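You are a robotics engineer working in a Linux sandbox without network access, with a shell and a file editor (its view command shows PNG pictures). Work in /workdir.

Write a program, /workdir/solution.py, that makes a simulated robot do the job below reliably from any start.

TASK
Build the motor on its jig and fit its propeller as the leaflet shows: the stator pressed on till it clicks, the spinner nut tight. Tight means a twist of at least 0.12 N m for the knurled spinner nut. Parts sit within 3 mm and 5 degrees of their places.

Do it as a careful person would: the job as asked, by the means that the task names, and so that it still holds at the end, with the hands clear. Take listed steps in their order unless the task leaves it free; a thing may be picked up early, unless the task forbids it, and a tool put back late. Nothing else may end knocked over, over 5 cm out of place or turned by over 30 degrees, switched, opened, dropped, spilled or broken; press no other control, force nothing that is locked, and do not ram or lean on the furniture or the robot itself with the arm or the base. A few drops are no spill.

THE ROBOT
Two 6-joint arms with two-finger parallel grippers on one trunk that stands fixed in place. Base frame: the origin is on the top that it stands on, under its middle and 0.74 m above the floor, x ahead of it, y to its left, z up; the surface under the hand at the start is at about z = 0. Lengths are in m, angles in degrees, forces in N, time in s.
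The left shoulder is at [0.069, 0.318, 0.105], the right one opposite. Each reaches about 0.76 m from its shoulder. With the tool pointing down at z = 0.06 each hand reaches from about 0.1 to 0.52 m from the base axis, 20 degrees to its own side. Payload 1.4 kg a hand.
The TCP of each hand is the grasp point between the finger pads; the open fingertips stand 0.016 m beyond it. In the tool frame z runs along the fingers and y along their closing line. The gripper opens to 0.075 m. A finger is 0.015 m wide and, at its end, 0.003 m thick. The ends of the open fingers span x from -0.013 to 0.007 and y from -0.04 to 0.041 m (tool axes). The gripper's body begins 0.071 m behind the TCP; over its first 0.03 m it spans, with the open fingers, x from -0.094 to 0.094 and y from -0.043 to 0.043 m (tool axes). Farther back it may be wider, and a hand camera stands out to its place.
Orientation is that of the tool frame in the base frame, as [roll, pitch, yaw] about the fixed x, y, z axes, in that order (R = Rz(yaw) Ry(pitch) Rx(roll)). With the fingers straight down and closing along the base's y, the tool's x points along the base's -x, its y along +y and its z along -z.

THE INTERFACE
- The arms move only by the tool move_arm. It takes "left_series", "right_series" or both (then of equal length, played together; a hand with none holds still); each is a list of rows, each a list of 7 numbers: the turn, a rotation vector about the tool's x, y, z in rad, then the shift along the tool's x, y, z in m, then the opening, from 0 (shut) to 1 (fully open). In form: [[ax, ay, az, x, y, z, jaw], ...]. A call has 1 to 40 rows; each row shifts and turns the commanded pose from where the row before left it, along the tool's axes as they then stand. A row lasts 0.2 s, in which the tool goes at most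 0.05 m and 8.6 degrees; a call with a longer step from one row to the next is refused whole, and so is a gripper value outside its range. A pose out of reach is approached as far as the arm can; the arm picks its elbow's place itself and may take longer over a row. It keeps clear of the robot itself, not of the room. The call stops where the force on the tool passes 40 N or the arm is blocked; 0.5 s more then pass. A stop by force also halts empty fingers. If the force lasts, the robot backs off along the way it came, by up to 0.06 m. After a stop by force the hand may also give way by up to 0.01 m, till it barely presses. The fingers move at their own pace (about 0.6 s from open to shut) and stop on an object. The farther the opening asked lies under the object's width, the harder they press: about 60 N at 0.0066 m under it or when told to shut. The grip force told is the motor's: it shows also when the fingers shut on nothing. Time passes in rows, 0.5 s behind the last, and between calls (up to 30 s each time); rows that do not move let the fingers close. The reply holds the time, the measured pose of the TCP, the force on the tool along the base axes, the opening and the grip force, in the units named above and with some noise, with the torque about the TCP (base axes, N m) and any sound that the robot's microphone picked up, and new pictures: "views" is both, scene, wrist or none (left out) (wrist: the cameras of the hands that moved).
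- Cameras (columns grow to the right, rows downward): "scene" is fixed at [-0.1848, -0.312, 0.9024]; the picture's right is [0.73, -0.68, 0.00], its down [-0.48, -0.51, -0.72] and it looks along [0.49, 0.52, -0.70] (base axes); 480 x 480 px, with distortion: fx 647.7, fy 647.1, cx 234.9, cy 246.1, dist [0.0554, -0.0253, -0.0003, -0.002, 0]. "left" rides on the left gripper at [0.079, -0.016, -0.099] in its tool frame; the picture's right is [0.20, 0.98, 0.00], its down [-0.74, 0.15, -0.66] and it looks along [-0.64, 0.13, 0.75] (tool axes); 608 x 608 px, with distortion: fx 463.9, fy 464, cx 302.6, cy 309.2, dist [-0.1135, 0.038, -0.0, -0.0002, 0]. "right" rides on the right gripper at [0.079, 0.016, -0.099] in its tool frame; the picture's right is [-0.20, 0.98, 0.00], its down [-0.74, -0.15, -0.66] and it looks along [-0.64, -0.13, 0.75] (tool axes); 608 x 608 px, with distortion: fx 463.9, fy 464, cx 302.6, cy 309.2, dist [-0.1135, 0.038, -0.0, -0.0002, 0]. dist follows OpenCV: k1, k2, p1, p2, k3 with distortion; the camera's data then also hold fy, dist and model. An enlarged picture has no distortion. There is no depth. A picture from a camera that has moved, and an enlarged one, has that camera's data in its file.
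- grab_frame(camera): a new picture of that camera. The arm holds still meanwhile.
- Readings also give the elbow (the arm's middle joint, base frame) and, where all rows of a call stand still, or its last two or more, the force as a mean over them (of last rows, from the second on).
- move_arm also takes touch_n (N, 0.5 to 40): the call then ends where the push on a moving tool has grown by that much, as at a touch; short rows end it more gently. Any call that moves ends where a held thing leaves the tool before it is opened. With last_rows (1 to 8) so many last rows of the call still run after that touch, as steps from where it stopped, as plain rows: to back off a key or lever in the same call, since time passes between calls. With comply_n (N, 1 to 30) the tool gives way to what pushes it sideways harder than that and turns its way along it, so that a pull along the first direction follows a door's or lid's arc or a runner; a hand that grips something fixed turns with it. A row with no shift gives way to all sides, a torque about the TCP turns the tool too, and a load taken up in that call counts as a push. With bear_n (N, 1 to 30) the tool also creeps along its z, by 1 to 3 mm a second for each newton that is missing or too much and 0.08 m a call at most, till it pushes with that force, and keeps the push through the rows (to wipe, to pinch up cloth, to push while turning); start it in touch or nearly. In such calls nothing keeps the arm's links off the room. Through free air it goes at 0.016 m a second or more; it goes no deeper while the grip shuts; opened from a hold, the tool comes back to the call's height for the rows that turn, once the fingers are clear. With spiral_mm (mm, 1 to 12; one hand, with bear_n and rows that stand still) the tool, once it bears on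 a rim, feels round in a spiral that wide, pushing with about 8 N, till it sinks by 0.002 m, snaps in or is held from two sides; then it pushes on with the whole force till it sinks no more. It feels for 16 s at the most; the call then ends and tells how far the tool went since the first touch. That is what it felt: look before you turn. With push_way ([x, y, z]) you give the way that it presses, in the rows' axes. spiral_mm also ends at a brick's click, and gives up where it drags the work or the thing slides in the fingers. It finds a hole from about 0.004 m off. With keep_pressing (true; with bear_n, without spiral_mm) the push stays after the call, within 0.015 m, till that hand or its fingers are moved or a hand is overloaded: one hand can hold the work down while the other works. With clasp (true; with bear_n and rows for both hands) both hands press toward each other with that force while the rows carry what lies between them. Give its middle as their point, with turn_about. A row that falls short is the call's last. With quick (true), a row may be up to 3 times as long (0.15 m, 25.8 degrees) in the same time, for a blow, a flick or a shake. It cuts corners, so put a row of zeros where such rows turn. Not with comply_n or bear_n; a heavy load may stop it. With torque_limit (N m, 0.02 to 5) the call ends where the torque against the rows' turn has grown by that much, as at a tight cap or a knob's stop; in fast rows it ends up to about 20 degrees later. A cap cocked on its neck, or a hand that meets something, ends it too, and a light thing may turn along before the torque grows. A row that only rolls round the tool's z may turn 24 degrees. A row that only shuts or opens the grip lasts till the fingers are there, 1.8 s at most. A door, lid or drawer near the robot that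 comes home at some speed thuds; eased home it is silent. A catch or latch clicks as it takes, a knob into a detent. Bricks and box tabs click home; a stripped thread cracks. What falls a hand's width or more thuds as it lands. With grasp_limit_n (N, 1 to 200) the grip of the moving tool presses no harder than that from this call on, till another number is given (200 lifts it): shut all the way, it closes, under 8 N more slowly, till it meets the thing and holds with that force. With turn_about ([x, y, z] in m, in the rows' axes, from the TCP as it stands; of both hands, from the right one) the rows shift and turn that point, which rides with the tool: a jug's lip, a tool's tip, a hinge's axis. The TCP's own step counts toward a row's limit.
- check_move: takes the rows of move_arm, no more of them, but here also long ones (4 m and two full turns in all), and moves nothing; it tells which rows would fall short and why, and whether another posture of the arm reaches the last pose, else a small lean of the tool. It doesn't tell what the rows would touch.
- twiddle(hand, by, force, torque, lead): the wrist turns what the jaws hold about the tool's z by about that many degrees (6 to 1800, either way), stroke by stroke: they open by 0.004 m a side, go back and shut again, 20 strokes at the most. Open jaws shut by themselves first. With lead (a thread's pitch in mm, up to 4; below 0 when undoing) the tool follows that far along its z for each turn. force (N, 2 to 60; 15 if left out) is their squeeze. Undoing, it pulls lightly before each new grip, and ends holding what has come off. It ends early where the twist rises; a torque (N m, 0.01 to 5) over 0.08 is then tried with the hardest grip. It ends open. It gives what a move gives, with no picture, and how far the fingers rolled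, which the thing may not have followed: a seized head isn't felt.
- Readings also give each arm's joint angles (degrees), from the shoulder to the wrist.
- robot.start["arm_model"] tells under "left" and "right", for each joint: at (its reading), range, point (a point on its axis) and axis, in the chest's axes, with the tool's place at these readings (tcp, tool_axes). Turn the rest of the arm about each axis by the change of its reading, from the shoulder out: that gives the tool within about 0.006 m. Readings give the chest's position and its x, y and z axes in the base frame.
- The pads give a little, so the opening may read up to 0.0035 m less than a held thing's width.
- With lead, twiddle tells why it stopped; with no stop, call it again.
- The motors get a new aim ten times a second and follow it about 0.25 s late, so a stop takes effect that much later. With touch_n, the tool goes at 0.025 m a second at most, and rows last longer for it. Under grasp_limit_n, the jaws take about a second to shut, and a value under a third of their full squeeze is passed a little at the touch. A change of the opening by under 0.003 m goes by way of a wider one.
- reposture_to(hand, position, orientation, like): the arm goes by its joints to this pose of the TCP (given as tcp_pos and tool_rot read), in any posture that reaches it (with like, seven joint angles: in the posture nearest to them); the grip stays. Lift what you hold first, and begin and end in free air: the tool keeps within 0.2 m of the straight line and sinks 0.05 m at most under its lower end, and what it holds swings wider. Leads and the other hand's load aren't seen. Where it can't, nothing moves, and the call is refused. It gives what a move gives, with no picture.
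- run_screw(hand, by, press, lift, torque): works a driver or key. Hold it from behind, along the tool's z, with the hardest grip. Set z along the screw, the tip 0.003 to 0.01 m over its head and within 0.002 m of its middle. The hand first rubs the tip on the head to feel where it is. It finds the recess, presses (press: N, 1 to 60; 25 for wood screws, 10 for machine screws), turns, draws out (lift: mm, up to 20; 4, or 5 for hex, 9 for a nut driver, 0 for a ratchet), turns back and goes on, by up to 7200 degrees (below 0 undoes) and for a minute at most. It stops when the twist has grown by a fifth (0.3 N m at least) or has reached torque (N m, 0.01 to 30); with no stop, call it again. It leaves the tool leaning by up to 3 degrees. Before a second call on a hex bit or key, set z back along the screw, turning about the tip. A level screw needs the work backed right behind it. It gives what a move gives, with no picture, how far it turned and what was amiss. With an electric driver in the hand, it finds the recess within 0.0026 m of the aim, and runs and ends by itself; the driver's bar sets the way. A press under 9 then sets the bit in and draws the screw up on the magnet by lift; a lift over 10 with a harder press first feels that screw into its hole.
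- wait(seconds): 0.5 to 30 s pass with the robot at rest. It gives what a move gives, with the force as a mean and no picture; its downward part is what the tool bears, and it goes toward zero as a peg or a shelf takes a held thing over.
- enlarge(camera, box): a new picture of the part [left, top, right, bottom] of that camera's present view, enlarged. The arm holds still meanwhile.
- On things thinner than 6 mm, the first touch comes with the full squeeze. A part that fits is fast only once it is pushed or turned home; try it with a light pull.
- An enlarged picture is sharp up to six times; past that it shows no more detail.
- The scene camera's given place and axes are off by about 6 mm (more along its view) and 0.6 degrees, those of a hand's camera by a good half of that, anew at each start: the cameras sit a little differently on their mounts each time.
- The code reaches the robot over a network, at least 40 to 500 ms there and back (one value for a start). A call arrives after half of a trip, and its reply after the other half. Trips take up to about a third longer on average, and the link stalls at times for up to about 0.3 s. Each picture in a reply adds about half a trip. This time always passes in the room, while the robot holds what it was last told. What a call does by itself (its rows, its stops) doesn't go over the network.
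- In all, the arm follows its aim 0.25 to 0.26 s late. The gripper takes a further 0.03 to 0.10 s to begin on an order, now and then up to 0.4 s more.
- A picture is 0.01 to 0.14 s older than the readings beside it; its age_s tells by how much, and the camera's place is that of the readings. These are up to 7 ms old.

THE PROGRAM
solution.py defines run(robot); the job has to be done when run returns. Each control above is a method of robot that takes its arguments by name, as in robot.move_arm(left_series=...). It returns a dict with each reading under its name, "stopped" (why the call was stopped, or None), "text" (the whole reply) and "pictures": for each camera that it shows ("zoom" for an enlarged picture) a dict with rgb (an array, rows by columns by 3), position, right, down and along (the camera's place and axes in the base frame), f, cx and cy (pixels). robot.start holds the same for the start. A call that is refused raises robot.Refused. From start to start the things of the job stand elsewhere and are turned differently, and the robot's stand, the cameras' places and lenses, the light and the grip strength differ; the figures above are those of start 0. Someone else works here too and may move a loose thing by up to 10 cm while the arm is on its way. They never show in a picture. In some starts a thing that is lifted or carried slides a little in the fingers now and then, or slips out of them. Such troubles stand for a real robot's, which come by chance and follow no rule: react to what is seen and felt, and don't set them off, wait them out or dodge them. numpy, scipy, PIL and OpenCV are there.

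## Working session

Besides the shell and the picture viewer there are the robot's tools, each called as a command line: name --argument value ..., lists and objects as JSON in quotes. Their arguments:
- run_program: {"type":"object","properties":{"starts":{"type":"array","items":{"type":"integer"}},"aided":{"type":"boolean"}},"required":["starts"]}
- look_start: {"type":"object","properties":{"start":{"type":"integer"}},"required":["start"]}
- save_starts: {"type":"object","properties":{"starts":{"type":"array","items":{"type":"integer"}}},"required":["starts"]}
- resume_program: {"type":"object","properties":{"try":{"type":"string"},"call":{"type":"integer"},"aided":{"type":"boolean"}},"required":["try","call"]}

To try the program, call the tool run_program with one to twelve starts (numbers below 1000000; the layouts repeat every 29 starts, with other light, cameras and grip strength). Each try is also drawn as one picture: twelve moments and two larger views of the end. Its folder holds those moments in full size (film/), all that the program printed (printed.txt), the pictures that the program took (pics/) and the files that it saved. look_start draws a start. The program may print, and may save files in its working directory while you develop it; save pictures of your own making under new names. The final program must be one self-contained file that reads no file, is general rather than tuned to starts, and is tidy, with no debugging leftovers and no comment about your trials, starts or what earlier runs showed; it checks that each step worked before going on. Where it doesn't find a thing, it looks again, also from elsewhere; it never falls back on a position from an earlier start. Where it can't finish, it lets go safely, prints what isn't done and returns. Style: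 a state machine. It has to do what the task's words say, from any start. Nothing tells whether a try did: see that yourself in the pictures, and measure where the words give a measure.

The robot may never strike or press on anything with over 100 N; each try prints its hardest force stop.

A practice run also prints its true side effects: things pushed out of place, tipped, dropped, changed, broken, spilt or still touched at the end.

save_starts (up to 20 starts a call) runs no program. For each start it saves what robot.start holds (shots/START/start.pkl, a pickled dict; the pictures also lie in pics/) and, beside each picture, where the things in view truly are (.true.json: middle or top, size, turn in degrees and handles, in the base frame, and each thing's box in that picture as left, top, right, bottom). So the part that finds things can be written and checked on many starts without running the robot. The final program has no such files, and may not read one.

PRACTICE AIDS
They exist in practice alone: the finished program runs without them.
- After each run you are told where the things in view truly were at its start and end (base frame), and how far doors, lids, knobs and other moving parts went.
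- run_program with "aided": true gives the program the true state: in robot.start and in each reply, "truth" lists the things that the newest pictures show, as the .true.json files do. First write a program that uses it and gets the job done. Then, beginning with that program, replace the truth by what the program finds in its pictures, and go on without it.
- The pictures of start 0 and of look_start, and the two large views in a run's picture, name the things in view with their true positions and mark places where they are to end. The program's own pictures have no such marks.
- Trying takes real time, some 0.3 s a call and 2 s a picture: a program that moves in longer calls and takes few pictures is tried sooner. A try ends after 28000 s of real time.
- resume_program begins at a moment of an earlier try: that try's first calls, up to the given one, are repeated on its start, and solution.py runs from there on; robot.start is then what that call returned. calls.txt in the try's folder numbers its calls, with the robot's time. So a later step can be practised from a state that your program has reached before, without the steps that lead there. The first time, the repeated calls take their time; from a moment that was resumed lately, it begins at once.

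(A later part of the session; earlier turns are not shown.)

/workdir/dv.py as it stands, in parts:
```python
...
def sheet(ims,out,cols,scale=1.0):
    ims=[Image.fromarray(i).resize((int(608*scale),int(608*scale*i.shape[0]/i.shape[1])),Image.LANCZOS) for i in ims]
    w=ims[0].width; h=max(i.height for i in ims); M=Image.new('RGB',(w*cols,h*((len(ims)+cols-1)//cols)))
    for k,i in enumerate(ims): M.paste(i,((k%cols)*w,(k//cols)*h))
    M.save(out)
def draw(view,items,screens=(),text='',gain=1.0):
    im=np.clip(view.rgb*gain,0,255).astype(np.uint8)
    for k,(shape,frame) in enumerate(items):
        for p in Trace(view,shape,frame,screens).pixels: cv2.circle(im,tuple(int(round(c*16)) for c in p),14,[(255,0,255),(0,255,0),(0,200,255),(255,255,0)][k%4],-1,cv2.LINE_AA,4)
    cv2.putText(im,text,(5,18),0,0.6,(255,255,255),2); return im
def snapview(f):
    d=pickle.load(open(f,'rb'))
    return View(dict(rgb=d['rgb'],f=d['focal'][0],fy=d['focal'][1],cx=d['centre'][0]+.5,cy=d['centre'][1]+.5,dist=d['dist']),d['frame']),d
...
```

```bash
cd /workdir && sed -n 1,430p src/g_job.py
```

```text
# ---------------------------------------------------------------- the job

TIGHTENING_TORQUE, LEAST_TORQUE = 0.21, 0.17
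RUNNING_DOWN = 1550 * DEG
MOST_SETBACKS, MOST_VIEWS = 10, 30


class State(Enum):
    WAKE = auto()      # raise the hands and calibrate their cameras
    SCOUT = auto()     # find the jig and the leaflet
    GAUGE = auto()     # calibrate the arms on the jig
    SURVEY = auto()    # find all the parts
    FIND = auto()      # search until the next part has been sighted
    INSPECT = auto()   # look at it closely and choose a grasp
    UNCOVER = auto()   # push aside a blade that stands over it
    GRASP = auto()
    RELAY = auto()     # set it down where the building arm can take it well
    FIT = auto()       # put it on the motor
    CHECK = auto()     # see that it is home
    SCREW = auto()     # one stroke of running the nut down
    BRACE = auto()     # hold the rotor with the other hand
    TIGHTEN = auto()   # one stroke of the nut against the held rotor
    ALIGN = auto()     # set the propeller as the leaflet shows it
    RECOVER = auto()   # free the hands after a setback
    FINISH = auto()
    DONE = auto()


def at_height(frame, height, eye):
    """A picture tells a thing's direction better than its distance: move it along the line of sight to that height."""
    line = frame[:3, 3] - eye
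    return shifted(frame, line * (height - frame[2, 3]) / line[2])


class Job:
    """The state machine. Each state is the method of that name, and gives the next state."""

    def __init__(self, robot):
        self.link = Link(robot)
        self.arms = [Arm(self.link, side) for side in ('left', 'right')]
        self.plan = Planner(self.arms)
        self.builder, self.helper = self.arms
        self.carrier, self.seen, self.axes, self.direct, self.offered = None, None, None, False, False
        self.pictures, self.focus, self.views, self.relays = [], None, 0, 0
        self.setbacks, self.resume, self.given_up, self.last_resorts = 0, None, False, 0
        self.blade_way, self.turned, self.way_out, self.stroke, self.strokes = None, 0.0, None, None, []
        self.clicked, self.tight, self.aligned = False, False, False

    def run(self):
        state = State.WAKE
        while state is not State.DONE:
            try:
                state = getattr(self, state.name.lower())()
            except Exception as trouble:
                state = self.setback(state, trouble)

    @property
    def bench(self):
        return self.plan.bench

    @property
    def step(self):
        """The part that is next, and its height when it is home."""
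        return STEPS[min(len(self.plan.motor), len(STEPS) - 1)]

    # -- looking

    def go(self, arm, goal):
        self.plan.park(self.plan.other(arm))
        self.plan.travel(arm, goal)

    def go_and_face(self, arm, point, distance, turn=0.0):
        self.go(arm, cheapest([self.plan.viewpoint(arm, point, distance, turn)], 'place to look from'))

    def look_about(self, arm, kinds):
        view = arm.look()
        self.bench.digest(view, arm.screens(), kinds)
        if self.pictures:
            self.pictures.append((arm, arm.read_pose(), view))
            view.maps.clear()
        jig = self.plan.jig if self.plan.jig is not None else getattr(self.bench.best(JIG), 'frame', None)
        if jig is not None:
            self.bench.find_leaflet(jig[:3, 3])
        if self.plan.motor:
            self.bench.forget(self.plan.jig[:3, 3], 0.02)

    def look_further(self, focus, radius, kinds):
        arm, tool = self.plan.next_view(focus, radius)
        arm.opening = FULL_OPENING
        self.go(arm, tool)
        self.look_about(arm, kinds)
        self.views += 1

    def wanted(self):
        return [kind for kind in PARTS if any(kind is part for part, _ in STEPS[len(self.plan.motor):])]

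    def match(self, view, kind, guess, spread, screens, tilt=0.03):
        """The pose of a thing within spread of the guess, and how clearly it is there."""
        shape = kind.shape
        slack = (0.006, 0.006, min(spread, 0.012), tilt, tilt, 0.05 if shape.symmetry else 0.001)
        best = locate(view, shape, [guess], spread, slack, screens)
        if best[1] < kind.clear + 0.25 and shape.symmetry:
            guesses = [guess @ upright(0, 0, 0, turn) for turn in wrap(shape.turns, shape.symmetry * DEG)]
            best = clearest([best, locate(view, shape, guesses, spread, slack, screens)])
        start = swung(guess, guess[:3, 3], UP * (heading(best[0]) - heading(guess)))
        for lean in kind.tilts if best[1] < kind.clear + 0.25 else ():
            best = clearest([best, locate_leaning(view, shape, start, kind.height / 2, lean, spread, slack, screens)])
        return best[:2]

    @staticmethod
    def close_view(arm, kind, guess, spread):
        return arm.look_at(carry(guess, (0, 0, kind.height / 2)), np.hypot(kind.radius, kind.height / 2) + spread + 0.002)

    def sight(self, arm, kind, guess, spread, screens=(), tilt=0.03):
        """Measure a thing from an enlarged picture, looking wider if it is not clear at once."""
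        for reach in (spread, max(2.5 * spread, 0.012)):
            view = self.close_view(arm, kind, guess, reach)
            frame, support = self.match(view, kind, guess, reach, [*arm.screens(), *screens], tilt)
            if support > kind.clear:
                return frame
        raise Trouble(f'the {kind.name} is not to be seen where it should be')

    def sight_blades(self, arm, guess, screens=()):
        """The propeller's pose, from a picture that takes in its blades."""
        view, shape = arm.look(), PROPELLER.outline
        guesses = [guess @ upright(0, 0, 0, turn) for turn in wrap(shape.turns, np.pi)]
        frame, support, _ = locate(view, shape, guesses, 0.005, (0.004, 0.004, 0.002, 0.03, 0.03, 0.05), [*arm.screens(), *screens])
        if support < 0.25:
            raise Trouble("the propeller's blades are not to be seen")
        return frame

    def motor_screens(self, without=None):
        """What the jig and the parts on it hide."""
        parts = [(kind.cover, self.plan.jig @ frame) for kind, frame in self.plan.motor if kind is not without]
        return parts if without is FOOT else parts + [(JIG.cover, self.plan.jig)]

    def sight_motor(self, arm, spread, screens=()):
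        """Measure the jig; gives its frame, moved over to the stud if the bell is on."""
        plan, parts = self.plan, dict(self.plan.motor)
        try:
            plan.jig = self.sight(arm, SEAT if parts else JIG, plan.jig, spread, [*self.motor_screens(FOOT), *screens], 0.02)
        except Trouble:
            if BELL not in parts:
                raise
            bell = self.sight(arm, BELL, plan.jig @ parts[BELL], spread, [*self.motor_screens(BELL), *screens])
            plan.jig = shifted(plan.jig, bell[:3, 3] - (plan.jig @ parts[BELL])[:3, 3])
        if BELL not in parts:
            return plan.jig
        guess = plan.jig @ parts[BELL]
        view = arm.look_at(carry(guess, (0, 0, 0.03)), 0.042)
        bell, support = self.match(view, BELL, guess, 0.002, [*arm.screens(), *self.motor_screens(BELL), *screens])
        if support < BELL.clear:
            return plan.jig
        self.remember(BELL, bell)
        return pose(carry(bell, (0, 0, BELL.height)) - plan.jig[:3, 2] * NUT.mouth, plan.jig[:3, :3])

    def remember(self, kind, frame):
        self.plan.motor = [(part, inverse(self.plan.jig) @ frame if part is kind else old) for part, old in self.plan.motor]

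    def sight_held(self, arm, screens=()):
        """Measure the held part, which may have slid or swung between the fingers."""
        if not arm.grips(arm.held):
            raise Trouble(f'the {arm.held.name} is no longer between the fingers')
        kind, frame, screens = arm.held, arm.tool @ arm.hold, [*arm.screens(), *screens]
        pivot, hinge, faint = carry(arm.tool, (0, 0, 0.012)), arm.tool[:3, 1], False
        swings = [swung(frame, pivot, hinge * angle * DEG) for angle in (-50, -36, -23, -11, 11, 23, 36, 50)]
        for guesses, spread, tilt in (([frame], 0.002, 0.03), ([frame], 0.008, 0.03), (swings, 0.005, 0.12)):
            view = self.close_view(arm, kind, frame, spread if len(guesses) == 1 else 0.01)
            found, support = clearest(self.match(view, kind, guess, spread, screens, tilt) for guess in guesses)
            if support > kind.clear + 0.12 * faint:
                arm.hold = inverse(arm.tool) @ found
                return found
            faint |= support > 0.6 * kind.clear and np.linalg.norm(found[:3, 3] - frame[:3, 3]) < 0.002
        if not faint:
            raise Trouble(f'the {kind.name} is not to be seen between the fingers')
        return frame

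    def compare(self, spread=0.003):
        """The frame of the motor's axis, and the held part's pose in it."""
        arm = self.builder
        part = self.sight_held(arm, self.motor_screens())
        axis = self.sight_motor(arm, spread, [(arm.held.cover, part)])
        return axis, inverse(axis) @ part

    # -- getting to know the bench

    def wake(self):
        scene = View(self.link.robot.start['pictures']['scene'])
        self.bench.digest(scene, [], [JIG], farthest=1.5)
        self.pictures = [(None, None, scene)]
        self.focus = self.bench.best(JIG).place if self.bench.best(JIG) else scene.on_plane(scene.centre, 0.0)
        for arm in self.arms:
            polar = to_polar(arm.base, arm.tool)
            high = arm.raised(polar[0], roll=polar[5])
            if arm.tool[2, 3] < 0.2:
                arm.move(from_polar(arm.base, polar + (0, -0.03, 0.05, -10 * DEG, 0, 0)), high)
            arm.move(high)
        for arm in self.arms:
            self.plan.park(arm)
            for turn in (-25, -45, 0):
                if arm.calibrate_camera():
                    break
                self.go(arm, arm.raised(turn * DEG * arm.outward, 20 * DEG))
            else:
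                raise Trouble(f'the {arm.side} camera does not show its fingertips clearly')
        self.bench.searched[:] = 0
        return State.SCOUT

    def scout(self):
        jig = self.bench.best(JIG)
        if jig and self.views >= 2 and (self.bench.leaflet or self.views >= 10):
            self.plan.jig = jig.frame
            self.builder, self.helper = sorted(self.arms, key=lambda arm: apart(arm.base, jig.place))
            return State.GAUGE
        if self.views >= 24:
            self.views = 0
            raise Trouble('the jig is not to be found')
        self.look_further(jig.place + (0.12, 0, 0) if jig else self.focus, 0.25, [JIG])
        return State.SCOUT

    def gauge(self):
        plan, looks = self.plan, []
        for arm, distance, turn in ((self.helper, 0.34, 80), (self.helper, 0.34, -80), (self.builder, 0.34, 80),
                                    (self.builder, 0.3, -80), (self.builder, 0.2, 0)):
            turn += (0, 40, -40)[self.setbacks % 3]
            self.go_and_face(arm, carry(plan.jig, (0, 0, 0.02)), distance, turn * DEG)
            self.bench.sightings = []
            self.look_about(arm, [JIG])
            if self.bench.best(JIG):
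                seen = self.sight(arm, JIG, self.bench.best(JIG).frame, 0.005, tilt=0.08)
                looks.append((arm, arm.read_pose(), inverse(arm.tool) @ seen))
                plan.jig = calibrate_arms(self.arms, looks, seen)
        if len(looks) < 4 or not self.bench.best(JIG):
            self.resume, self.views = State.SCOUT, 0
            raise Trouble('the jig is not to be seen from all sides')
        plan.jig = self.builder.tool @ looks[-1][2]
        leaflet, plan.bench = self.bench.leaflet, Bench(doubt=0.003)
        self.bench.leaflet = leaflet
        for arm, read, view in self.pictures:
            if arm:
                view.frame = arm.corrected(read) @ arm.mount
            self.bench.digest(view, [(gripper(round(FULL_OPENING / MM)), arm.corrected(read))] if arm else [], PARTS if arm else [])
            view.maps.clear()
        self.bench.find_leaflet(plan.jig[:3, 3])
        self.focus, self.views, self.setbacks, self.pictures = plan.jig[:3, 3], 0, 0, []
        return State.SURVEY

    def survey(self):
        sure = [seen.kind for seen in self.bench.sightings if seen.merit > 0.5]
        if all(kind in sure for kind in PARTS) or self.views >= 12:
            self.views = 0
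            return State.FIND
        self.look_further(self.focus, 0.35, PARTS)
        return State.SURVEY

    # -- fetching a part

    def find(self):
        kind, _ = self.step
        if self.views >= MOST_VIEWS:
            self.given_up = True
            raise Trouble(f'the {kind.name} is not to be found')
        self.seen = self.bench.best(kind)
        if self.seen and self.seen.merit > 0.48 - 0.025 * self.views:
            return State.INSPECT
        if self.views % 10 == 9:
            self.bench.mistakes, self.plan.visited = [], []
            self.bench.search_anew(self.focus)
            if self.offered:
                self.views += 1
                return State.CHECK
        self.bench.doubt = 0.003 if self.views < 6 else 0.02
        self.look_further(self.focus, 0.15 + 0.02 * self.views, self.wanted() if self.views < 6 else [kind])
        return State.FIND

    def choose_grasp(self, kind, frame, arms):
        """Straight to the jig if the building arm can; else the best grasp of any, to set the part down first."""
        options = []
        if self.builder in arms:
            options.append((*self.plan.grasp(self.builder, kind, frame, True), self.builder, True))
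        for arm in arms:
            cost, axes = self.plan.grasp(arm, kind, frame, False)
            options.append((cost + 2 + 3 * self.relays, axes, arm, False))
        self.axes, self.carrier, self.direct = cheapest(options, f'way to grasp the {kind.name}')

    def inspect(self):
        kind, expected = self.seen.kind, self.seen
        self.focus, turn = expected.place, (0, 60, -60)[(self.setbacks + len(self.bench.mistakes)) % 3] * DEG
        try:
            self.choose_grasp(kind, expected.frame, self.arms)
        except Trouble:
            self.carrier = min(self.arms, key=lambda arm: apart(arm.base, expected.place))
        options = []
        for arm in self.arms:
            arm.opening = FULL_OPENING
            cost, tool = self.plan.viewpoint(arm, expected.place + UP * kind.height / 2, 0.3 if kind is PROPELLER else 0.23, turn)
            options.append((cost + 4 * (arm is not self.carrier), arm, tool))
        try:
            arm, tool = cheapest(options, f'place to look at the {kind.name} from')
        except Trouble:
            return self.discard(expected)
        self.go(arm, tool)
        self.bench.sightings = [seen for seen in self.bench.sightings if seen is not expected]
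        self.look_about(arm, self.wanted())
        near = [seen.frame for seen in self.bench.sightings if seen.kind is kind and apart(seen.place, expected.place) < 0.035]
        try:
            frame = self.sight(arm, kind, near[0] if near else expected.frame, 0.01, self.motor_screens())
            if kind is PROPELLER:
                frame = upright(*frame[:3, 3], heading(self.sight_blades(arm, frame)))
        except Trouble:
            return self.discard(expected)
        if kind is PROPELLER and self.blade_way is None:
            self.blade_way = np.round((heading(frame) - heading(self.plan.jig)) / (np.pi / 2)) * np.pi / 2
        self.seen = Sighting(kind, frame, 1.0)
        self.bench.forget(self.seen.place, 0.015)
        self.bench.note(self.seen)
        if self.under_a_blade():
            return State.UNCOVER
        self.choose_grasp(kind, frame, self.arms)
        return State.GRASP

    def under_a_blade(self):
        hub = dict(self.plan.motor).get(PROPELLER)
        return hub is not None and gap_to_blades(self.plan.jig @ hub, self.seen.place) < 0.04

    def uncover(self):
        arm, plan = self.builder, self.plan
        self.look_down()
        if not self.under_a_blade():
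            return State.INSPECT
        arm.opening = 0.0
        tools = plan.sweep(arm, plan.jig @ dict(plan.motor)[PROPELLER])
        plan.travel(arm, plan.aloft(arm, tools[0], 0.1))
        arm.settle(tools[0], 0.008)
        arm.move(*tools[1:], stride=0.004)
        self.look_down()
        if self.under_a_blade():
            raise Trouble(f'a blade still stands over the {self.seen.kind.name}')
        return State.INSPECT

    def discard(self, sighting):
        """The part is not where it seemed to be: it has been moved, or it never was there."""
        self.bench.forget(sighting.place, 0.02)
        self.bench.mistakes.append(Sighting(sighting.kind, sighting.frame, min(sighting.merit, 0.55)))
        self.bench.search_anew(sighting.place)
        self.views += 1
        return State.FIND

    def close_on(self, arm, kind, frame, axes, measure):
        """Lower the open fingers round a thing that they are just over, and shut them; gives its pose."""
        aim = arm.aim
        for _ in range(3):
            skew = skew_of(inverse(pose(rotation=axes)) @ frame)
            sink = 0.6 * kind.radius * np.sin(skew) if kind in RINGS and tilt_of(frame) > LEANING else 0.0
            goal = tipped(carry(frame, (0, 0, kind.tips + 0.003 * np.sin(skew))) - UP * sink, axes)
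            if arm.tool[2, 3] > goal[2, 3] + 0.004:
                arm.move(shifted(goal, UP * 0.002), stride=0.008)
            arm.lower_to(goal[:3, 3], 0.3 * kind.leeway + 0.3 * MM, frame[:3, 2])
            before, frame = frame, measure(frame, 0.003, tilt=0.02)
            miss = arm.tool[:3, 3] - goal[:3, 3] + before[:3, 3] - frame[:3, 3]
            if np.hypot(miss[0], miss[1]) < 0.003 and abs(miss @ frame[:3, 2]) < 0.6 * kind.leeway + 0.3 * MM:
                break
        if arm.aim is not aim:
            arm.ease()
        arm.set_jaws(0)
        if not arm.grips(kind):
            raise Trouble(f'the fingers did not close on the {kind.name}')
        return frame

    def come_over(self, arm, kind, frame, axes, measure):
        """Bring the open fingers to just over where they will grip; gives the thing's pose."""
        hover = self.plan.aloft(arm, tipped(carry(frame, (0, 0, kind.tips)), axes), frame[2, 3] + kind.height + 0.016)
        self.plan.travel(arm, hover)
        frame = measure(frame, 0.008)
        arm.settle(tipped(carry(frame, (0, 0, kind.tips)) + UP * (min(kind.height, 0.02) - kind.tips + 0.007), axes), 0.02)
        return measure(frame, 0.003)

    def grasp(self):
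        arm, kind = self.carrier, self.seen.kind
        self.plan.grasps_tried.append((arm, self.seen.place, facing(self.axes)))
        self.plan.park(self.plan.other(arm))
        arm.opening = min(kind.width + 0.02, FULL_OPENING)
        measure = partial(self.sight, arm, kind, screens=self.motor_screens())
        frame = self.come_over(arm, kind, self.seen.frame, self.axes, measure)
        for last in (False, False, True):
            frame = self.close_on(arm, kind, frame, self.axes, measure)
            hold = pinched(kind, inverse(arm.tool) @ frame)
            frame = arm.tool @ hold
            if last or tilt_of(frame) > LEANING or abs(carry(inverse(hold), (0, 0, FINGERTIP))[2] - kind.tips) < kind.leeway:
                break
            arm.set_jaws(kind.width + 0.02)
        arm.held, arm.hold = kind, hold
        if not arm.lift():
            arm.held = None
            raise Trouble(f'the {kind.name} does not come free')
        self.bench.forget(frame[:3, 3], 0.02)
        frame = self.sight_held(arm)
        if tilt_of(frame) > LEANING:
            arm.move(self.plan.aloft(arm, holding(arm.hold, frame[:3, 3] + UP * 0.02, facing(arm.tool)), 0.0), stride=0.01)
        self.plan.grasps_tried.pop()
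        self.views = 0
        return State.FIT if self.direct and self.held_well(arm) else State.RELAY

    def let_go(self, arm, rise):
        spare = 0.007 if arm.held in (BEARING, SPACER) else 0.016
        arm.relax()
        arm.set_jaws(arm.reading('grip_width') + spare)
        arm.held = None
        arm.move(self.plan.aloft(arm, arm.tool, arm.lowest(arm.tool) + rise), stride=0.015)

    def set_down(self, arm):
        """Stand the held part on bare mat, looking at the place first."""
        kind, goal = arm.held, None
        for _ in range(3):
            before, goal = goal, self.plan.resting_place(arm, self.builder)
            if before is not None and apart(before[:3, 3], goal[:3, 3]) < 0.03:
                break
            self.go(arm, self.plan.aloft(arm, goal, CRUISE))
            try:
                self.sight_held(arm)
            except Trouble:
                if not arm.grips(kind):
                    raise
            view = arm.look()
            self.bench.map_ground(view, view.in_plain_sight([*arm.screens(), (kind.cover, arm.tool @ arm.hold)], 24))
        arm.settle(shifted(goal, UP * 0.014), 0.015)
        arm.touch_down()
        frame = arm.tool @ arm.hold
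```

```bash
cd /workdir && sed -n 431,820p src/g_job.py; cat xg.py
```

```text
        self.let_go(arm, kind.height + 0.01)
        return upright(*frame[:2, 3], 0, heading(frame))

    def relay(self):
        kind = self.carrier.held
        self.seen = Sighting(kind, self.set_down(self.carrier), 1.0)
        self.bench.note(self.seen)
        self.relays += 1
        if self.relays > 4:
            raise Trouble(f'the {kind.name} cannot be taken so that it can be fitted')
        return State.INSPECT

    # -- putting it on

    def fit(self):
        arm, (kind, rest) = self.builder, self.step
        cost, yaw = self.plan.fitting(arm, kind, arm.hold, self.plan.obstacles(arm, spare=self.plan.jig[:3, 3]))
        if not np.isfinite(cost):
            return State.RELAY
        self.go(arm, holding(arm.hold, carry(self.plan.jig, (0, 0, kind.mouth + 0.014)), yaw))
        axis, _ = self.compare(0.006)
        if not self.held_well(arm):
            return State.RELAY
        self.offered = True
        if kind is STATOR:
            self.hook_on(axis, yaw)
        elif kind is NUT:
            self.start_thread(axis, yaw)
        else:
            self.tap_in(axis, yaw)
        if kind not in (BEARING, SPACER, NUT):
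            self.push_home(rest)
        self.let_go(arm, 0.025 if kind is not BELL else 0.045)
        return State.CHECK

    @staticmethod
    def held_well(arm):
        """Whether the part has stayed about where it was gripped."""
        kind, tips = arm.held, carry(inverse(arm.hold), (0, 0, FINGERTIP))
        lowest = kind.catch + 0.2 * MM if kind in (BEARING, SPACER) else kind.tips - kind.leeway - 0.004
        highest = kind.tips + max(0.006, 2 * kind.leeway)
        return skew_of(arm.hold) < kind.lean + 8 * DEG and np.hypot(*tips[:2]) < 0.007 and lowest < tips[2] < highest

    def tap_in(self, axis, yaw):
        """Set the part on the mouth again and again, correcting by sight, till it slips in."""
        arm, kind = self.builder, self.builder.held
        force = 0.012 if kind is BELL else 0.005 if kind in (BEARING, SPACER, NUT) else 0.007

        def goal(height):
            point = carry(axis, (0, 0, kind.mouth + height))
            tool = holding(arm.hold, point, yaw, axis[:3, 2])
            twist = wrap(heading(axis) - heading(tool @ arm.hold), np.pi / 2) if kind is FOOT else 0.0
            return swung(tool, point, UP * twist)

        arm.settle(goal(0.008))
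        miss = goal(0.003)[:3, 3] - arm.tool[:3, 3]
        arm.tap(miss, 0.006, 0.006 - miss[2])
        axis, part = self.compare()
        press = force + np.clip(arm.tool[2, 3] - arm.aim[2, 3], -0.002, 0.002)
        lift, drop, gain = 0.006, 0.006 + part[2, 3] - kind.mouth + force, 0.8
        for attempt in range(12):
            twist = -wrap(heading(part), np.pi / 2) if kind is FOOT else 0.0
            arm.tap(-gain * axis[:3, :2] @ part[:2, 3], lift, drop, 0.7 * twist)
            axis, part = self.compare()
            if 1.2 * MM < kind.mouth - part[2, 3] < kind.catch:
                arm.push(-UP * 0.003)
                axis, part = self.compare()
            if kind is PROPELLER and kind.mouth - part[2, 3] < kind.catch and arm.tool[2, 3] - arm.aim[2, 3] > press - force + 0.0025:
                part = at_height(part, kind.mouth, (inverse(axis) @ arm.tool @ arm.mount)[:3, 3])
            depth, aside = kind.mouth - part[2, 3], np.hypot(*part[:2, 3])
            if kind is NUT and max(aside - 0.7 * MM, -depth - 2 * MM) < 0.3 * MM * attempt:
                return
            if kind is not NUT and depth > kind.catch and aside < 0.003:
                return
            if np.linalg.norm(arm.tool[:3, 3] - arm.aim[:3, 3]) > force + 0.015:
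                break
            lift, gain = force + 0.008, 0.7
            drop = lift + np.clip(press - (arm.tool[2, 3] - arm.aim[2, 3]) - depth, -0.004, 0.004)
        raise Trouble(f'the {kind.name} does not slip on')

    def hook_on(self, axis, yaw):
        """Bring the stator in tilted, hook the low side of its bore on the tube, and swing it level."""
        arm, tilt = self.builder, 9 * DEG
        for attempt in range(6):
            low = level_way(arm.azimuth(axis[:3, 3]) + (np.pi, np.pi / 2)[attempt % 2])
            hinge = np.cross(UP, low)

            def goal(height, aside):
                point = carry(axis, (0, 0, STATOR.mouth)) + UP * height + low * aside
                return swung(holding(arm.hold, point, yaw, axis[:3, 2]), point, hinge * tilt)

            arm.move(goal(0.011, 0.011))
            arm.move(goal(0.008, 0.010))
            axis, _ = self.compare()
            arm.push(goal(0.004, 0.007)[:3, 3] - arm.tool[:3, 3], stride=0.001)
            for _ in range(3):
                if arm.tool[2, 3] > goal(0.005, 0.007)[2, 3]:
                    arm.push(UP * (goal(0.004, 0.007)[2, 3] - arm.tool[2, 3]))
            axis, _ = self.compare()
            arm.push(goal(0, 0.003)[:3, 3] - arm.tool[:3, 3], -0.010 * low - 0.003 * UP, stride=0.001)
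            middle = (arm.aim @ arm.hold)[:3, 3]
            arm.follow((shifted(swung(arm.aim, middle, -hinge * tilt), 0.002 * (low - UP)), 0.0006))
            axis, part = self.compare()
            if STATOR.mouth - part[2, 3] > STATOR.catch and np.hypot(*part[:2, 3]) < 0.002:
                arm.follow((pose((*arm.tool[:2, 3], arm.aim[2, 3]), arm.aim[:3, :3]), 0.002))
                return
            arm.relax()
            arm.push(UP * 0.014, stride=0.003)
        raise Trouble('the stator does not slip on')

    def push_home(self, rest):
        """Push the part down till it is home; the stator must also click."""
        arm, kind = self.builder, self.builder.held
        self.link.heard.discard('snap')
        left = (inverse(self.plan.jig) @ arm.tool @ arm.hold)[2, 3] - rest
        for force in (9, 14, 20, 26) if kind is STATOR else (4, 7, 10, 14):
            arm.push(-UP * (left + force * MM - (arm.tool[2, 3] - arm.aim[2, 3])))
            left = self.compare()[1][2, 3] - rest
            self.clicked |= kind is STATOR and 'snap' in self.link.heard
            if left < kind.blur and (kind is not STATOR or self.clicked):
                return
            arm.push(*(0.003 * level_way(way * DEG) for way in (0, 120, 180, 240, 300, 0, 60, 180)), stride=0.002)
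        raise Trouble(f'the {kind.name} does not go home')

    def start_thread(self, axis, yaw):
        """Set the nut on the stud and give it its first turn."""
        arm, plan = self.builder, self.plan
        for _ in range(3):
            self.tap_in(axis, yaw)
            _, last = plan.stroke(arm, -np.arcsin(arm.tool[2, 0]), plan.obstacles(arm, spare=plan.jig[:3, 3]))
            self.turned = np.clip((facing(arm.tool) - last + 0.5) % (2 * np.pi) - 0.5, 30 * DEG, 200 * DEG)
            self.twist_nut((arm.tool @ arm.hold)[:3, 3], self.turned)
            if not self.comes_off():
                return
            arm.push(UP * 0.012)
        raise Trouble('the nut does not catch the thread')

    def comes_off(self):
        """Pull lightly; a nut that has caught stays down, or takes the rotor along."""
        arm = self.builder
        axis, pressed = self.compare()
        arm.push(UP * 0.008)
        nut = self.sight_held(arm, self.motor_screens())
        rise = nut[2, 3] - (axis @ pressed)[2, 3]
        guess, screens = self.plan.jig @ dict(self.plan.motor)[BELL], [*arm.screens(), *self.motor_screens(BELL), (NUT.cover, nut)]
        view = arm.look_at(carry(guess, (0, 0, 0.03)), 0.042)
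        bell, support = clearest(self.match(view, BELL, shifted(guess, UP * lift), 0.002, screens) for lift in (0.0, rise))
        arm.push(-UP * 0.008)
        return support > BELL.clear + 0.15 and rise - (bell[2, 3] - guess[2, 3]) > 0.003

    def in_place(self, part):
        """Whether the step's part is home at that pose on the motor; the nut only has to stand on its thread."""
        kind, rest = self.step
        high = part[2, 3] - (kind.mouth if kind is NUT else rest)
        return high < kind.blur + 0.001 and np.hypot(*part[:2, 3]) < 0.003 and tilt_of(part) < 6 * DEG

    def check(self):
        arm, (kind, rest) = self.builder, self.step
        arm.opening = FULL_OPENING
        for turn in ((0, 70), (-35, 35), (-70, 0))[self.setbacks % 3]:
            self.go_and_face(arm, carry(self.plan.jig, (0, 0, rest)), 0.2, turn * DEG)
            axis = self.sight_motor(arm, 0.005)
            view = arm.look_at(carry(axis, (0, 0, (rest + kind.mouth + kind.height) / 2)), kind.radius + 0.018)
            screens, start = [*arm.screens(), *self.motor_screens()], axis
            if kind is PROPELLER:
                start = axis @ upright(0, 0, 0, heading(inverse(axis) @ self.sight_blades(arm, shifted(axis, UP * rest))))
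            fits = [self.match(view, kind, start @ upright(0, 0, height), 0.002, screens)
                    for height in np.arange(rest, kind.mouth + 0.003, 0.005)]
            frame, support = max(fits, key=lambda found: found[1] + 0.15 * self.in_place(inverse(axis) @ found[0]))
            if support > 0.8 * kind.clear:
                break
        else:
            self.bench.search_anew(axis[:3, 3])
            self.resume = State.FIND
            raise Trouble(f'the {kind.name} is not to be seen on the motor')
        if not self.in_place(inverse(axis) @ frame):
            self.seen, self.resume = Sighting(kind, frame, 1.0), State.GRASP
            self.choose_grasp(kind, frame, [arm])
            raise Trouble(f'the {kind.name} does not sit in its place')
        self.plan.motor.append((kind, inverse(self.plan.jig) @ frame))
        self.bench.sightings = [seen for seen in self.bench.sightings if seen.kind in self.wanted()]
        self.bench.mistakes, self.offered = [], False
        self.plan.visited, self.plan.grasps_tried, self.plan.shyness = [], [], 0.0
        self.focus, self.views, self.setbacks, self.relays = axis[:3, 3], 0, 0, 0
        return State.SCREW if kind is NUT else State.FIND

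    # -- the nut

    def sight_nut(self, guess, spread, tilt=0.03):
        """Measure the nut on the motor, whose height is about known from how far it has been turned."""
        arm, jig = self.builder, self.plan.jig
        frame = self.sight(arm, NUT, guess, spread, self.motor_screens(NUT), tilt)
        height = jig[2, 3] + np.interp(self.turned, (0, RUNNING_DOWN), (NUT.mouth, dict(STEPS)[NUT])) + 0.001
        frame = at_height(frame, np.clip(frame[2, 3], height - 0.002, height + 0.002), (arm.tool @ arm.mount)[:3, 3])
        if apart(frame[:3, 3], jig[:3, 3]) > 0.012:
            raise Trouble('the nut is not to be seen on the axis')
        return upright(*frame[:3, 3])

    def twist_nut(self, middle, angle, pace=7 * DEG, press=0.008, **options):
        """Turn the gripped nut clockwise, pressing lightly; gives whether the torque limit ended the turn."""
        arm = self.builder
        start = shifted(arm.tool, -UP * press)
        arm.follow((start, 0.003))
        turns = np.linspace(0, -angle, int(abs(angle) / pace) + 2)[1:]
        stopped = arm.follow(*((swung(start, middle, UP * turn), 0.02) for turn in turns), **options)
        arm.relax()
        return stopped

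    def turn_nut(self, stroke, angle=np.inf, torque=TIGHTENING_TORQUE, **options):
        """Grip the nut, turn it clockwise by up to that angle, and let go; gives how far it went and whether it was stopped."""
        arm, (lean, first, last) = self.builder, stroke
        angle = min(angle, first - last)
        first = (first + last + angle) / 2
        axes, frame = fingers_down(first, lean), self.plan.jig @ dict(self.plan.motor)[NUT]
        arm.opening = NUT.width + 0.014
        if np.linalg.norm(arm.tool[:3, 3] - carry(frame, (0, 0, 0.022))) < 0.015:
            azimuth = arm.azimuth(frame[:3, 3])
            now = first + wrap(facing(arm.tool) - azimuth) - wrap(first - azimuth)
            yaws = np.linspace(now, first, int(abs(first - now) / (7 * DEG)) + 2)
            arm.move(*(tipped(carry(frame, (0, 0, NUT.tips + 0.003)), fingers_down(yaw, lean)) for yaw in yaws))
        else:
            frame = self.come_over(arm, NUT, frame, axes, self.sight_nut)
        frame = self.close_on(arm, NUT, frame, axes, self.sight_nut)
        self.remember(NUT, frame)
        before, middle = facing(arm.tool), frame[:3, 3] - arm.tool[:3, 1] * (inverse(arm.tool) @ frame)[1, 3]
        stopped = self.twist_nut(middle, angle, torque_limit=torque, **options)
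        arm.set_jaws(NUT.width + 0.014)
        return wrap(before - facing(arm.tool) - angle / 2) + angle / 2, stopped

    def screw(self):
        """Pressing keeps the rotor from turning along until the nut is down."""
        if self.turned >= RUNNING_DOWN:
            return State.BRACE
        self.plan.park(self.helper)
        angle, stopped = self.turn_nut(self.plan.free_stroke(self.builder), RUNNING_DOWN - self.turned + 30 * DEG, press=0.011)
        self.turned += angle
        return State.BRACE if stopped else State.SCREW

    def look_down(self):
        """Measure the motor from above; gives the propeller's turn on the jig."""
        arm, plan = self.builder, self.plan
        arm.move(plan.aloft(arm, arm.tool, 0.125), stride=0.02)
        arm.opening = FULL_OPENING
        self.go_and_face(arm, carry(plan.jig, (0, 0, 0.08)), 0.22, (0, 60, -60)[self.setbacks % 3] * DEG)
        axis = self.sight_motor(arm, 0.005)
        if NUT in dict(plan.motor):
            guess = axis @ upright(0, 0, dict(plan.motor)[NUT][2, 3])
            self.remember(NUT, self.sight(arm, NUT, guess, 0.004, self.motor_screens(NUT)))
        frame = self.sight_blades(arm, axis @ upright(0, 0, dict(STEPS)[PROPELLER]), self.motor_screens(PROPELLER))
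        self.remember(PROPELLER, frame)
        return heading(inverse(plan.jig) @ frame)

    def set_blades(self, goal, tolerance):
        """The nut, once it is down, turns the rotor and the propeller along; it is only ever turned clockwise."""
        for _ in range(6):
            miss = (self.look_down() - goal + tolerance) % np.pi - tolerance
            if miss < tolerance:
                return
            self.turn_nut(self.plan.free_stroke(self.builder), miss, pace=(5 if miss > 30 * DEG else 2) * DEG, press=0.004)
        raise Trouble('the propeller does not turn along with the nut')

    def brace(self):
        """Grip the bell from the side with the other hand, between the blades."""
        arm, plan = self.helper, self.plan
        arm.opening = BELL.width + 0.014
        yaw, self.stroke = plan.bracing(arm, self.builder)
        plan.braces_tried.append(yaw)
        self.set_blades(yaw - heading(plan.jig), 10 * DEG)
        start = shifted(on_bell(plan.jig, yaw, 0.05), UP * 0.012)
        self.go(arm, plan.aloft(arm, start, CRUISE - 0.02))
        arm.settle(start, 0.01)
        axis = self.sight(arm, PROFILE, plan.jig, 0.012, tilt=0.08)
        self.way_out, self.strokes = shifted(on_bell(axis, yaw, 0.05), UP * 0.012), []
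        arm.settle(on_bell(axis, yaw, 0.02), 0.006)
        for _ in range(6):
            axis = self.sight(arm, PROFILE, axis, 0.005, tilt=0.04)
            miss = on_bell(axis, yaw)[:3, 3] - arm.tool[:3, 3]
            if np.hypot(miss[0], miss[1]) < 0.0025 and abs(miss[2]) < 0.004:
                break
            arm.move(on_bell(axis, yaw), stride=0.003)
        arm.set_jaws(0)
        if not arm.grips(BELL):
            raise Trouble('the fingers did not close on the bell')
        arm.relax()
        return State.TIGHTEN

    def release_brace(self):
        if self.way_out is not None:
            arm, back, self.way_out = self.helper, self.way_out, None
            arm.set_jaws(BELL.width + 0.014)
            arm.move(back, stride=0.006)
            arm.move(self.plan.aloft(arm, back, CRUISE), stride=0.015)

    def tighten(self):
        """The nut is tight when it stops the hand twice running, and hardly moves the second time."""
        torque = TIGHTENING_TORQUE if self.setbacks < 2 else LEAST_TORQUE
        if self.strokes.count(True) == 1 and self.strokes[-1]:
            torque += 0.05
        angle, stopped = self.turn_nut(self.stroke, torque=torque, pace=2.5 * DEG)
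        self.strokes.append(stopped)
        if not self.helper.grips(BELL):
            raise Trouble('the fingers have slipped off the bell')
        if self.strokes[-2:] == [True, True] and angle < 10 * DEG:
            self.tight = True
            return State.ALIGN
        if len(self.strokes) > 15:
            raise Trouble('the nut does not come tight')
        return State.TIGHTEN

    def align(self):
        self.release_brace()
        self.plan.park(self.helper)
        self.set_blades(self.blade_way, 3 * DEG)
        self.aligned = True
        if dict(self.plan.motor)[NUT][2, 3] > dict(STEPS)[NUT] + 0.0025:
            self.tight, self.aligned, self.resume = False, False, State.BRACE
            raise Trouble('the nut has stopped before it is down')
        return State.FINISH

    # -- setbacks and the end

    def setback(self, state, trouble):
        print(f'{state.name}: {trouble}')
        self.setbacks += 1
        if isinstance(trouble, Blocked):
            self.plan.shyness += 0.012
        if state is State.FINISH:
            self.last_resorts += 1
            return State.FINISH if self.last_resorts < 4 else self.report()
        if self.resume is None and state is State.GRASP and apart(self.seen.place, self.plan.jig[:3, 3]) < 0.02:
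            self.resume = State.CHECK
        if self.resume is None:
            self.resume = {State.INSPECT: State.FIND, State.GRASP: State.FIND, State.RELAY: State.FIND,
                           State.FIT: State.CHECK, State.TIGHTEN: State.BRACE}.get(state, state)
        return State.FINISH if self.given_up or self.setbacks > MOST_SETBACKS else State.RECOVER

    def on_motor(self, arm):
        """Whether the held part is so far on that lifting it might take the motor apart."""
        part = inverse(self.plan.jig) @ arm.tool @ arm.hold
        return np.hypot(*part[:2, 3]) < 0.004 and part[2, 3] < arm.held.mouth + (0.0035 if arm.held is NUT else -arm.held.catch)

    def back_off(self, arm):
        """Rise clear of the work; gives whether the hand still has a part."""
        if arm.held and arm.grips(arm.held) and not self.on_motor(arm):
            arm.relax()
            arm.move(self.plan.aloft(arm, arm.tool, arm.lowest(arm.tool) + 0.03), stride=0.004)
            return True
        if arm.held:
            self.focus = arm.tool[:3, 3]
            self.bench.search_anew(self.focus)
        if not arm.parked:
            self.let_go(arm, 0.03)
        return False

    def recover(self):
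        """A part still in the hand is set down and taken anew."""
        self.release_brace()
        laden = [arm for arm in self.arms if self.back_off(arm)]
        state, self.resume = self.resume, None
        if laden:
            self.carrier = laden[0]
            return State.FIT if state is State.FIT else State.RELAY
        return State.CHECK if state is State.FIT else state

    def finish(self):
        """Leave both hands empty and clear; a part that cannot be carried off is set down where it is."""
        self.release_brace()
        for arm in self.arms:
            if self.last_resorts == 0 and self.back_off(arm):
                self.set_down(arm)
            elif arm.held:
                arm.touch_down()
                self.let_go(arm, 0.03)
        for arm in self.arms:
            self.plan.park(arm)
        return self.report()

    def report(self):
        undone = [f'fit the {kind.name}' for kind, _ in STEPS[len(self.plan.motor):]]
        undone += [] if self.tight else ['tighten the nut']
        undone += [] if self.aligned else ['set the propeller square']
        print('Not done: ' + ', '.join(undone) if undone else 'The motor is built and its nut is tight.')
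        return State.DONE


def run(robot):
    Job(robot).run()


# ================================================================ development wrappers
import pickle, time, os, traceback
np.set_printoptions(precision=2, suppress=True, linewidth=200)
_out=open('out.txt','w'); _n=[0]; J=[None]
def now(): return J[0].link.state['t'] if J[0] else 0
def say(*a): print(f'{now():6.1f}',*a,file=_out,flush=True)
def mm(v): return np.round(np.asarray(v)*1e3,1)
def ax(F): return np.round(F[:2,2]/DEG,1)
def snap(tag,view,items=(),screens=(),**extra):
    _n[0]+=1; im=np.clip(view.rgb*1.3,0,255).astype(np.uint8)
    for k,(shape,frame) in enumerate(items):
        for p in Trace(view,shape,frame,screens).pixels: cv2.circle(im,tuple(int(round(c*16)) for c in p),14,[(255,0,255),(0,255,0)][k%2],-1,cv2.LINE_AA,4)
    cv2.putText(im,f'{_n[0]} {tag}',(5,18),0,0.6,(255,255,255),2)
    cv2.imwrite(f's{_n[0]:03d}.jpg',im[...,::-1]); return _n[0]
def wrap_method(cls,name,after=None,before=None):
    f=getattr(cls,name)
    def g(self,*a,**k):
        if before: before(self,*a,**k)
        r=f(self,*a,**k)
        if after: after(self,r,*a,**k)
        return r
    setattr(cls,name,g)
for s_ in State:
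    if s_ is not State.DONE: wrap_method(Job,s_.name.lower(),before=lambda self,s_=s_:say('==',s_.name,self.step[0].name))
wrap_method(Job,'setback',before=lambda self,state,t:say('!! TROUBLE',state.name,t,'' if isinstance(t,Trouble) else traceback.format_exc()))
def _match(self,r,view,kind,guess,spread,screens,tilt=0):
    n=snap(f'{kind.name} {r[1]:.2f}',view,[(kind.shape,r[0])],screens)
    say(f'   #{n}',kind.name,mm(r[0][:3,3]),'tilt',ax(r[0]),'yaw',round(heading(r[0])/DEG,1),'sup',round(r[1],2),'moved',mm(r[0][:3,3]-guess[:3,3]))
    if r[1]<kind.clear+.1: pickle.dump(dict(rgb=view.rgb,focal=view.focal,centre=view.centre,dist=view.dist,frame=view.frame,guess=guess,found=r[0],kind=kind.name,tools=[(a.tool,a.reading('grip_width')) for a in self.arms],jig=self.plan.jig,motor=[(k.name,f) for k,f in self.plan.motor]),open(f's{n:03d}.pkl','wb'))
wrap_method(Job,'match',_match)
def _cmp(self,r,*a):
    arm=self.builder; D=r[1]; say('REL',arm.held.name,mm(D[:3,3]),ax(D),'yaw',round(wrap(heading(D),np.pi/2)/DEG,1),'hold',mm(arm.hold[:3,3]),ax(arm.hold),'lag',mm(arm.tool[:3,3]-arm.aim[:3,3]),'F',arm.reading('contact_force'))
wrap_method(Job,'compare',_cmp)
_last=[None]
wrap_method(Arm,'look',lambda self,r:_last.__setitem__(0,r))
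def _about(self,r,arm,kinds):
    v=_last[0]; n=snap('about',v,[(s.kind.outline,s.frame) for s in self.bench.sightings],arm.screens())
    say(f'   #{n} about',arm.side,np.round(arm.reading('joint angles')),'leaflet',bool(self.bench.leaflet),' '.join(f"{s.kind.name.split()[-1][:4]}{np.round(s.place[:2]*1e3).astype(int)}{s.merit:.2f}/{tilt_of(s.frame)/DEG:.0f}" for s in self.bench.sightings if s.merit>.35))
wrap_method(Job,'look_about',_about)
def _blades(self,r,arm,guess,screens=()):
    say('   blades',mm(r[:3,3]),ax(r),round(heading(r)/DEG,1))
wrap_method(Job,'sight_blades',_blades)
wrap_method(Job,'choose_grasp',lambda self,r,kind,frame,arms:say('   grasp by',self.carrier.side,'direct',self.direct,'roll',round(wrap(facing(self.axes)-self.carrier.azimuth(frame[:3,3]))/DEG),'lean',round(-np.arcsin(self.axes[2,0])/DEG),'skew',round(skew_of(inverse(pose(rotation=self.axes))@frame)/DEG),'slope',round(np.arcsin(self.axes[2,1])/DEG),'strip',self.bench.strip_way(frame[:3,3]) if kind in RINGS else ''))
wrap_method(Job,'close_on',lambda self,r,arm,kind,*a:say('   closed',mm((inverse(arm.tool)@r)[:3,3]),'w',mm(arm.reading('grip_width')),arm.reading('finger_force')))
wrap_method(Job,'turn_nut',lambda self,r,*a,**k:say('   nut turned',round(r[0]/DEG,1),r[1],'total',round(self.turned/DEG)))
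wrap_method(Planner,'viewpoint',lambda self,r,arm,*a:r[0]>4 and say('   viewpoint cost',arm.side,round(r[0],1)))
def _wedge(self,*a):
    h=self.helper; tips=carry(inverse(self.plan.jig),carry(h.tool,(0,0,FINGERTIP)))
    say('   wedge tips',mm(tips),'r',mm(np.hypot(*tips[:2])),'dip',round(-np.arcsin(h.tool[2,2])/DEG,1),'roll',round(np.arcsin(h.tool[2,1])/DEG,1),'low',mm(h.lowest(h.tool)),'w',mm(h.reading('grip_width')),'F',h.reading('contact_force'),'T',h.reading('wrist_torque'),'stroke',np.round(np.array(self.stroke or 0)/DEG))
wrap_method(Job,'tighten',_wedge,_wedge)
def _pressed(self,r,*a):
    _wedge(self); v=self.helper.look(); snap('wedge',v)
    v=View(self.link.call('grab_frame',camera='scene')['pictures']['scene']); c=np.clip(v.project(carry(self.plan.jig,(0,0,.05))),45,435)
    snap('scene',View(self.link.call('enlarge',camera='scene',box=[int(e) for e in (*(c-45),*(c+45))])['pictures']['zoom']))
wrap_method(Job,'brace',_pressed)
wrap_method(Arm,'follow',lambda self,r,*a,**k:J[0].way_out is not None and self is J[0].helper and _wedge(J[0]))
wrap_method(Job,'comes_off',lambda self,r:say('   comes off',r))
wrap_method(Job,'gauge',lambda self,r:say('   offsets',*[np.r_[a.offsets[0]/DEG,a.offsets[1:3]/MM,a.offsets[3:]/DEG] for a in self.arms],mm(self.plan.jig[:3,3]),ax(self.plan.jig)))
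def _route(self,r,arm,goal):
    ends=[arm.tool,*r,goal]; P=[p for a,b in zip(ends,ends[1:]) for p in arm.way(a,b,.03)]; O=self.obstacles(arm)
    say('   route',arm.side,len(r),'stops to',mm(goal[:3,3]),'crowd',round(max(self.crowding(arm,p,O) for p in P),2),'slack',round(min(arm.slack(p) for p in P),1))
wrap_method(Planner,'route',_route)
def _call(self,r,control,**k):
    if control=='move_arm':
        t=' | '.join(l for l in r['text'].split('\n') if not l.startswith(('left_','right_','chest','t:')) and 'joints allow' not in l)[:400]
        side='left' if 'left_series' in k else 'right'; F=np.array(r[side+'_contact_force'])
        if t.strip() or r['stopped'] or len(k)>1 or np.linalg.norm(F)>16: say('   reply',side,t,'F',F,'T',r[side+'_wrist_torque'],'roll',r[side+'_joint angles'][-1])
wrap_method(Link,'call',_call)
def run(robot):
    J[0]=job=Job(robot)
    try: job.run()
    except Exception: say(traceback.format_exc()); print(traceback.format_exc())
    import resource; say('END cpu',round(time.process_time()),'rss',resource.getrusage(resource.RUSAGE_SELF).ru_maxrss//1024)
PROBE=0
def truth(self):
    T={t['name'].split()[-1]:t for t in [t for c in ('scene',self.builder.side) for t in self.link.call('grab_frame',camera=c).get('truth',[])]}
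    g=lambda k:(T[k].get('yaw'),T[k].get('centre')[2]) if k in T else None
    return f"nut {g('nut')} bell {g('bell')} washer {g('washer')} prop {g('propeller')}"
_plain=Job.tighten
def _tighten(self):
    r=_plain(self); say('   TRUTH',truth(self))
    if r is not State.ALIGN or getattr(self,'probed',0): return r
    self.probed=1; arm=self.builder; lean,first,last=self.stroke
    for ul in (0.07,0.1,0.13,0.16,0.2):
        fr=self.plan.jig@dict(self.plan.motor)[NUT]; axes=fingers_down(first-12*DEG,lean)
        arm.move(tipped(carry(fr,(0,0,NUT.tips+.003)),axes)); fr=self.close_on(arm,NUT,fr,axes,self.sight_nut); b=facing(arm.tool)
        s2=self.twist_nut(fr[:3,3]-arm.tool[:3,1]*(inverse(arm.tool)@fr)[1,3],-12*DEG,pace=.7*DEG,torque_limit=ul)
        a=wrap(facing(arm.tool)-b); arm.set_jaws(0.036)
        say('   PROBE UNDO',ul,s2,round(a/DEG,1),truth(self))
        if not s2: break
    self.strokes=[]; self.tight=False
    return State.TIGHTEN
if PROBE: Job.tighten=_tighten
MOST_SETBACKS=7
```

```bash
cd /workdir && cat t52.py dv.py ed.py; ls runs/037_start56/*.pkl | tr '\n' ' '
```

```text
exec(open('dv.py').read())
def nut2():
    shape = Shape(0.8).circle(11, 12).circle(11, 0.0, side=NEAR).flank((11, 1), (11, 11))
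    shape.flank((11, 12), (9.14, 17)).flank((9.14, 17), (7.2, 21.5)).circle(2.0, 26.3).circle(3.1,0.0,weight=2)
    return shape.solid(Barrel(10.5, 0, 11.5), Hull(np.vstack([ring(10.6, 11.5, 16), ring(8.9, 17, 16), ring(6.8, 21, 16)])))
ims=[]
for n in (233,234,251,252,255,256,262,263,266,267,273,274,278,279,283,284):
    v,d=snapview(f'runs/037_start56/s{n}.pkl'); k=NUT
    sc=[(gripper(round(w/MM)),t) for t,w in d['tools']]
    sp=.01 if n in (233,251,255,262,266,273,278,283) else .025
    for shape in (k.shape,nut2()):
        t0=time.time()
        f,s,_=locate_leaning(v,shape,d['guess'],.013,90*DEG,sp,(.006,.006,min(sp,.012),.2,.2,.2),sc)
        print(n,mm(d['guess'][:3,3]),mm(f[:3,3]),'tilt',round(tilt_of(f)/DEG),'way',round(np.arctan2(f[1,2],f[0,2])/DEG),round(s,2),round(time.time()-t0,1))
    ims.append(draw(v,[(shape,f)],sc,f'{n} {s:.2f}',1.2))
sheet(ims,'/tmp/m.png',4,0.6)
import pickle, sys, time, json, glob
from PIL import Image
for f in sorted(glob.glob('/workdir/src/[a-f]_*.py')): exec(open(f).read())
np.set_printoptions(precision=2, suppress=True, linewidth=200)
def mm(v): return np.round(np.asarray(v)*1e3,1)
def ax(F): return np.round(F[:2,2]/DEG,1)
def sheet(ims,out,cols,scale=1.0):
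    ims=[Image.fromarray(i).resize((int(608*scale),int(608*scale*i.shape[0]/i.shape[1])),Image.LANCZOS) for i in ims]
    w=ims[0].width; h=max(i.height for i in ims); M=Image.new('RGB',(w*cols,h*((len(ims)+cols-1)//cols)))
    for k,i in enumerate(ims): M.paste(i,((k%cols)*w,(k//cols)*h))
    M.save(out)
def draw(view,items,screens=(),text='',gain=1.0):
    im=np.clip(view.rgb*gain,0,255).astype(np.uint8)
    for k,(shape,frame) in enumerate(items):
        for p in Trace(view,shape,frame,screens).pixels: cv2.circle(im,tuple(int(round(c*16)) for c in p),14,[(255,0,255),(0,255,0),(0,200,255),(255,255,0)][k%4],-1,cv2.LINE_AA,4)
    cv2.putText(im,text,(5,18),0,0.6,(255,255,255),2); return im
def snapview(f):
    d=pickle.load(open(f,'rb'))
    return View(dict(rgb=d['rgb'],f=d['focal'][0],fy=d['focal'][1],cx=d['centre'][0]+.5,cy=d['centre'][1]+.5,dist=d['dist']),d['frame']),d
def picview(f,frame=None):
    j=json.load(open(f.replace('.png','.json'))); j['rgb']=np.array(Image.open(f).convert('RGB')); return View(j,frame)
KINDS={k.name:k for k in (JIG,SEAT)+PARTS}
def sub(p,a,b,n=1):
    s=open(p).read(); assert s.count(a)>=1,(p,a); assert n==0 or s.count(a)==n,(p,a,s.count(a)); open(p,'w').write(s.replace(a,b))
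def between(p,a,b,new):
    s=open(p).read(); i=s.index(a); j=s.index(b,i) if b else len(s); open(p,'w').write(s[:i]+new+s[j:])
A,B,C,D,E,F,G=['/workdir/src/'+n for n in ('a_geom.py','b_vision.py','c_shapes.py','d_arm.py','e_bench.py','f_plan.py','g_job.py')]
X='/workdir/xg.py'
runs/037_start56/s035.pkl runs/037_start56/s036.pkl runs/037_start56/s052.pkl runs/037_start56/s053.pkl runs/037_start56/s054.pkl runs/037_start56/s069.pkl runs/037_start56/s071.pkl runs/037_start56/s127.pkl runs/037_start56/s128.pkl runs/037_start56/s129.pkl runs/037_start56/s147.pkl runs/037_start56/s148.pkl runs/037_start56/s149.pkl runs/037_start56/s150.pkl runs/037_start56/s160.pkl runs/037_start56/s161.pkl runs/037_start56/s163.pkl runs/037_start56/s164.pkl runs/037_start56/s187.pkl runs/037_start56/s190.pkl runs/037_start56/s191.pkl runs/037_start56/s192.pkl runs/037_start56/s220.pkl runs/037_start56/s221.pkl runs/037_start56/s233.pkl runs/037_start56/s234.pkl runs/037_start56/s238.pkl runs/037_start56/s239.pkl runs/037_start56/s241.pkl runs/037_start56/s242.pkl runs/037_start56/s248.pkl runs/037_start56/s249.pkl runs/037_start56/s251.pkl runs/037_start56/s252.pkl runs/037_start56/s255.pkl runs/037_start56/s256.pkl runs/037_start56/s258.pkl runs/037_start56/s259.pkl runs/037_start56/s262.pkl runs/037_start56/s263.pkl runs/037_start56/s266.pkl runs/037_start56/s267.pkl runs/037_start56/s269.pkl runs/037_start56/s270.pkl runs/037_start56/s273.pkl runs/037_start56/s274.pkl runs/037_start56/s278.pkl runs/037_start56/s279.pkl runs/037_start56/s283.pkl runs/037_start56/s284.pkl 
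```

```bash
cd /workdir && cat > t53.py <<'E'
exec(open('dv.py').read())
ims=[]
for n in (233,251,255,262,266,273,278,283):
    v,d=snapview(f'runs/037_start56/s{n}.pkl'); ims.append(draw(v,[],(),str(n),1.2))
sheet(ims,'/tmp/m.png',4,0.62)
E
python3 t53.py
```

```text
(no output)
```

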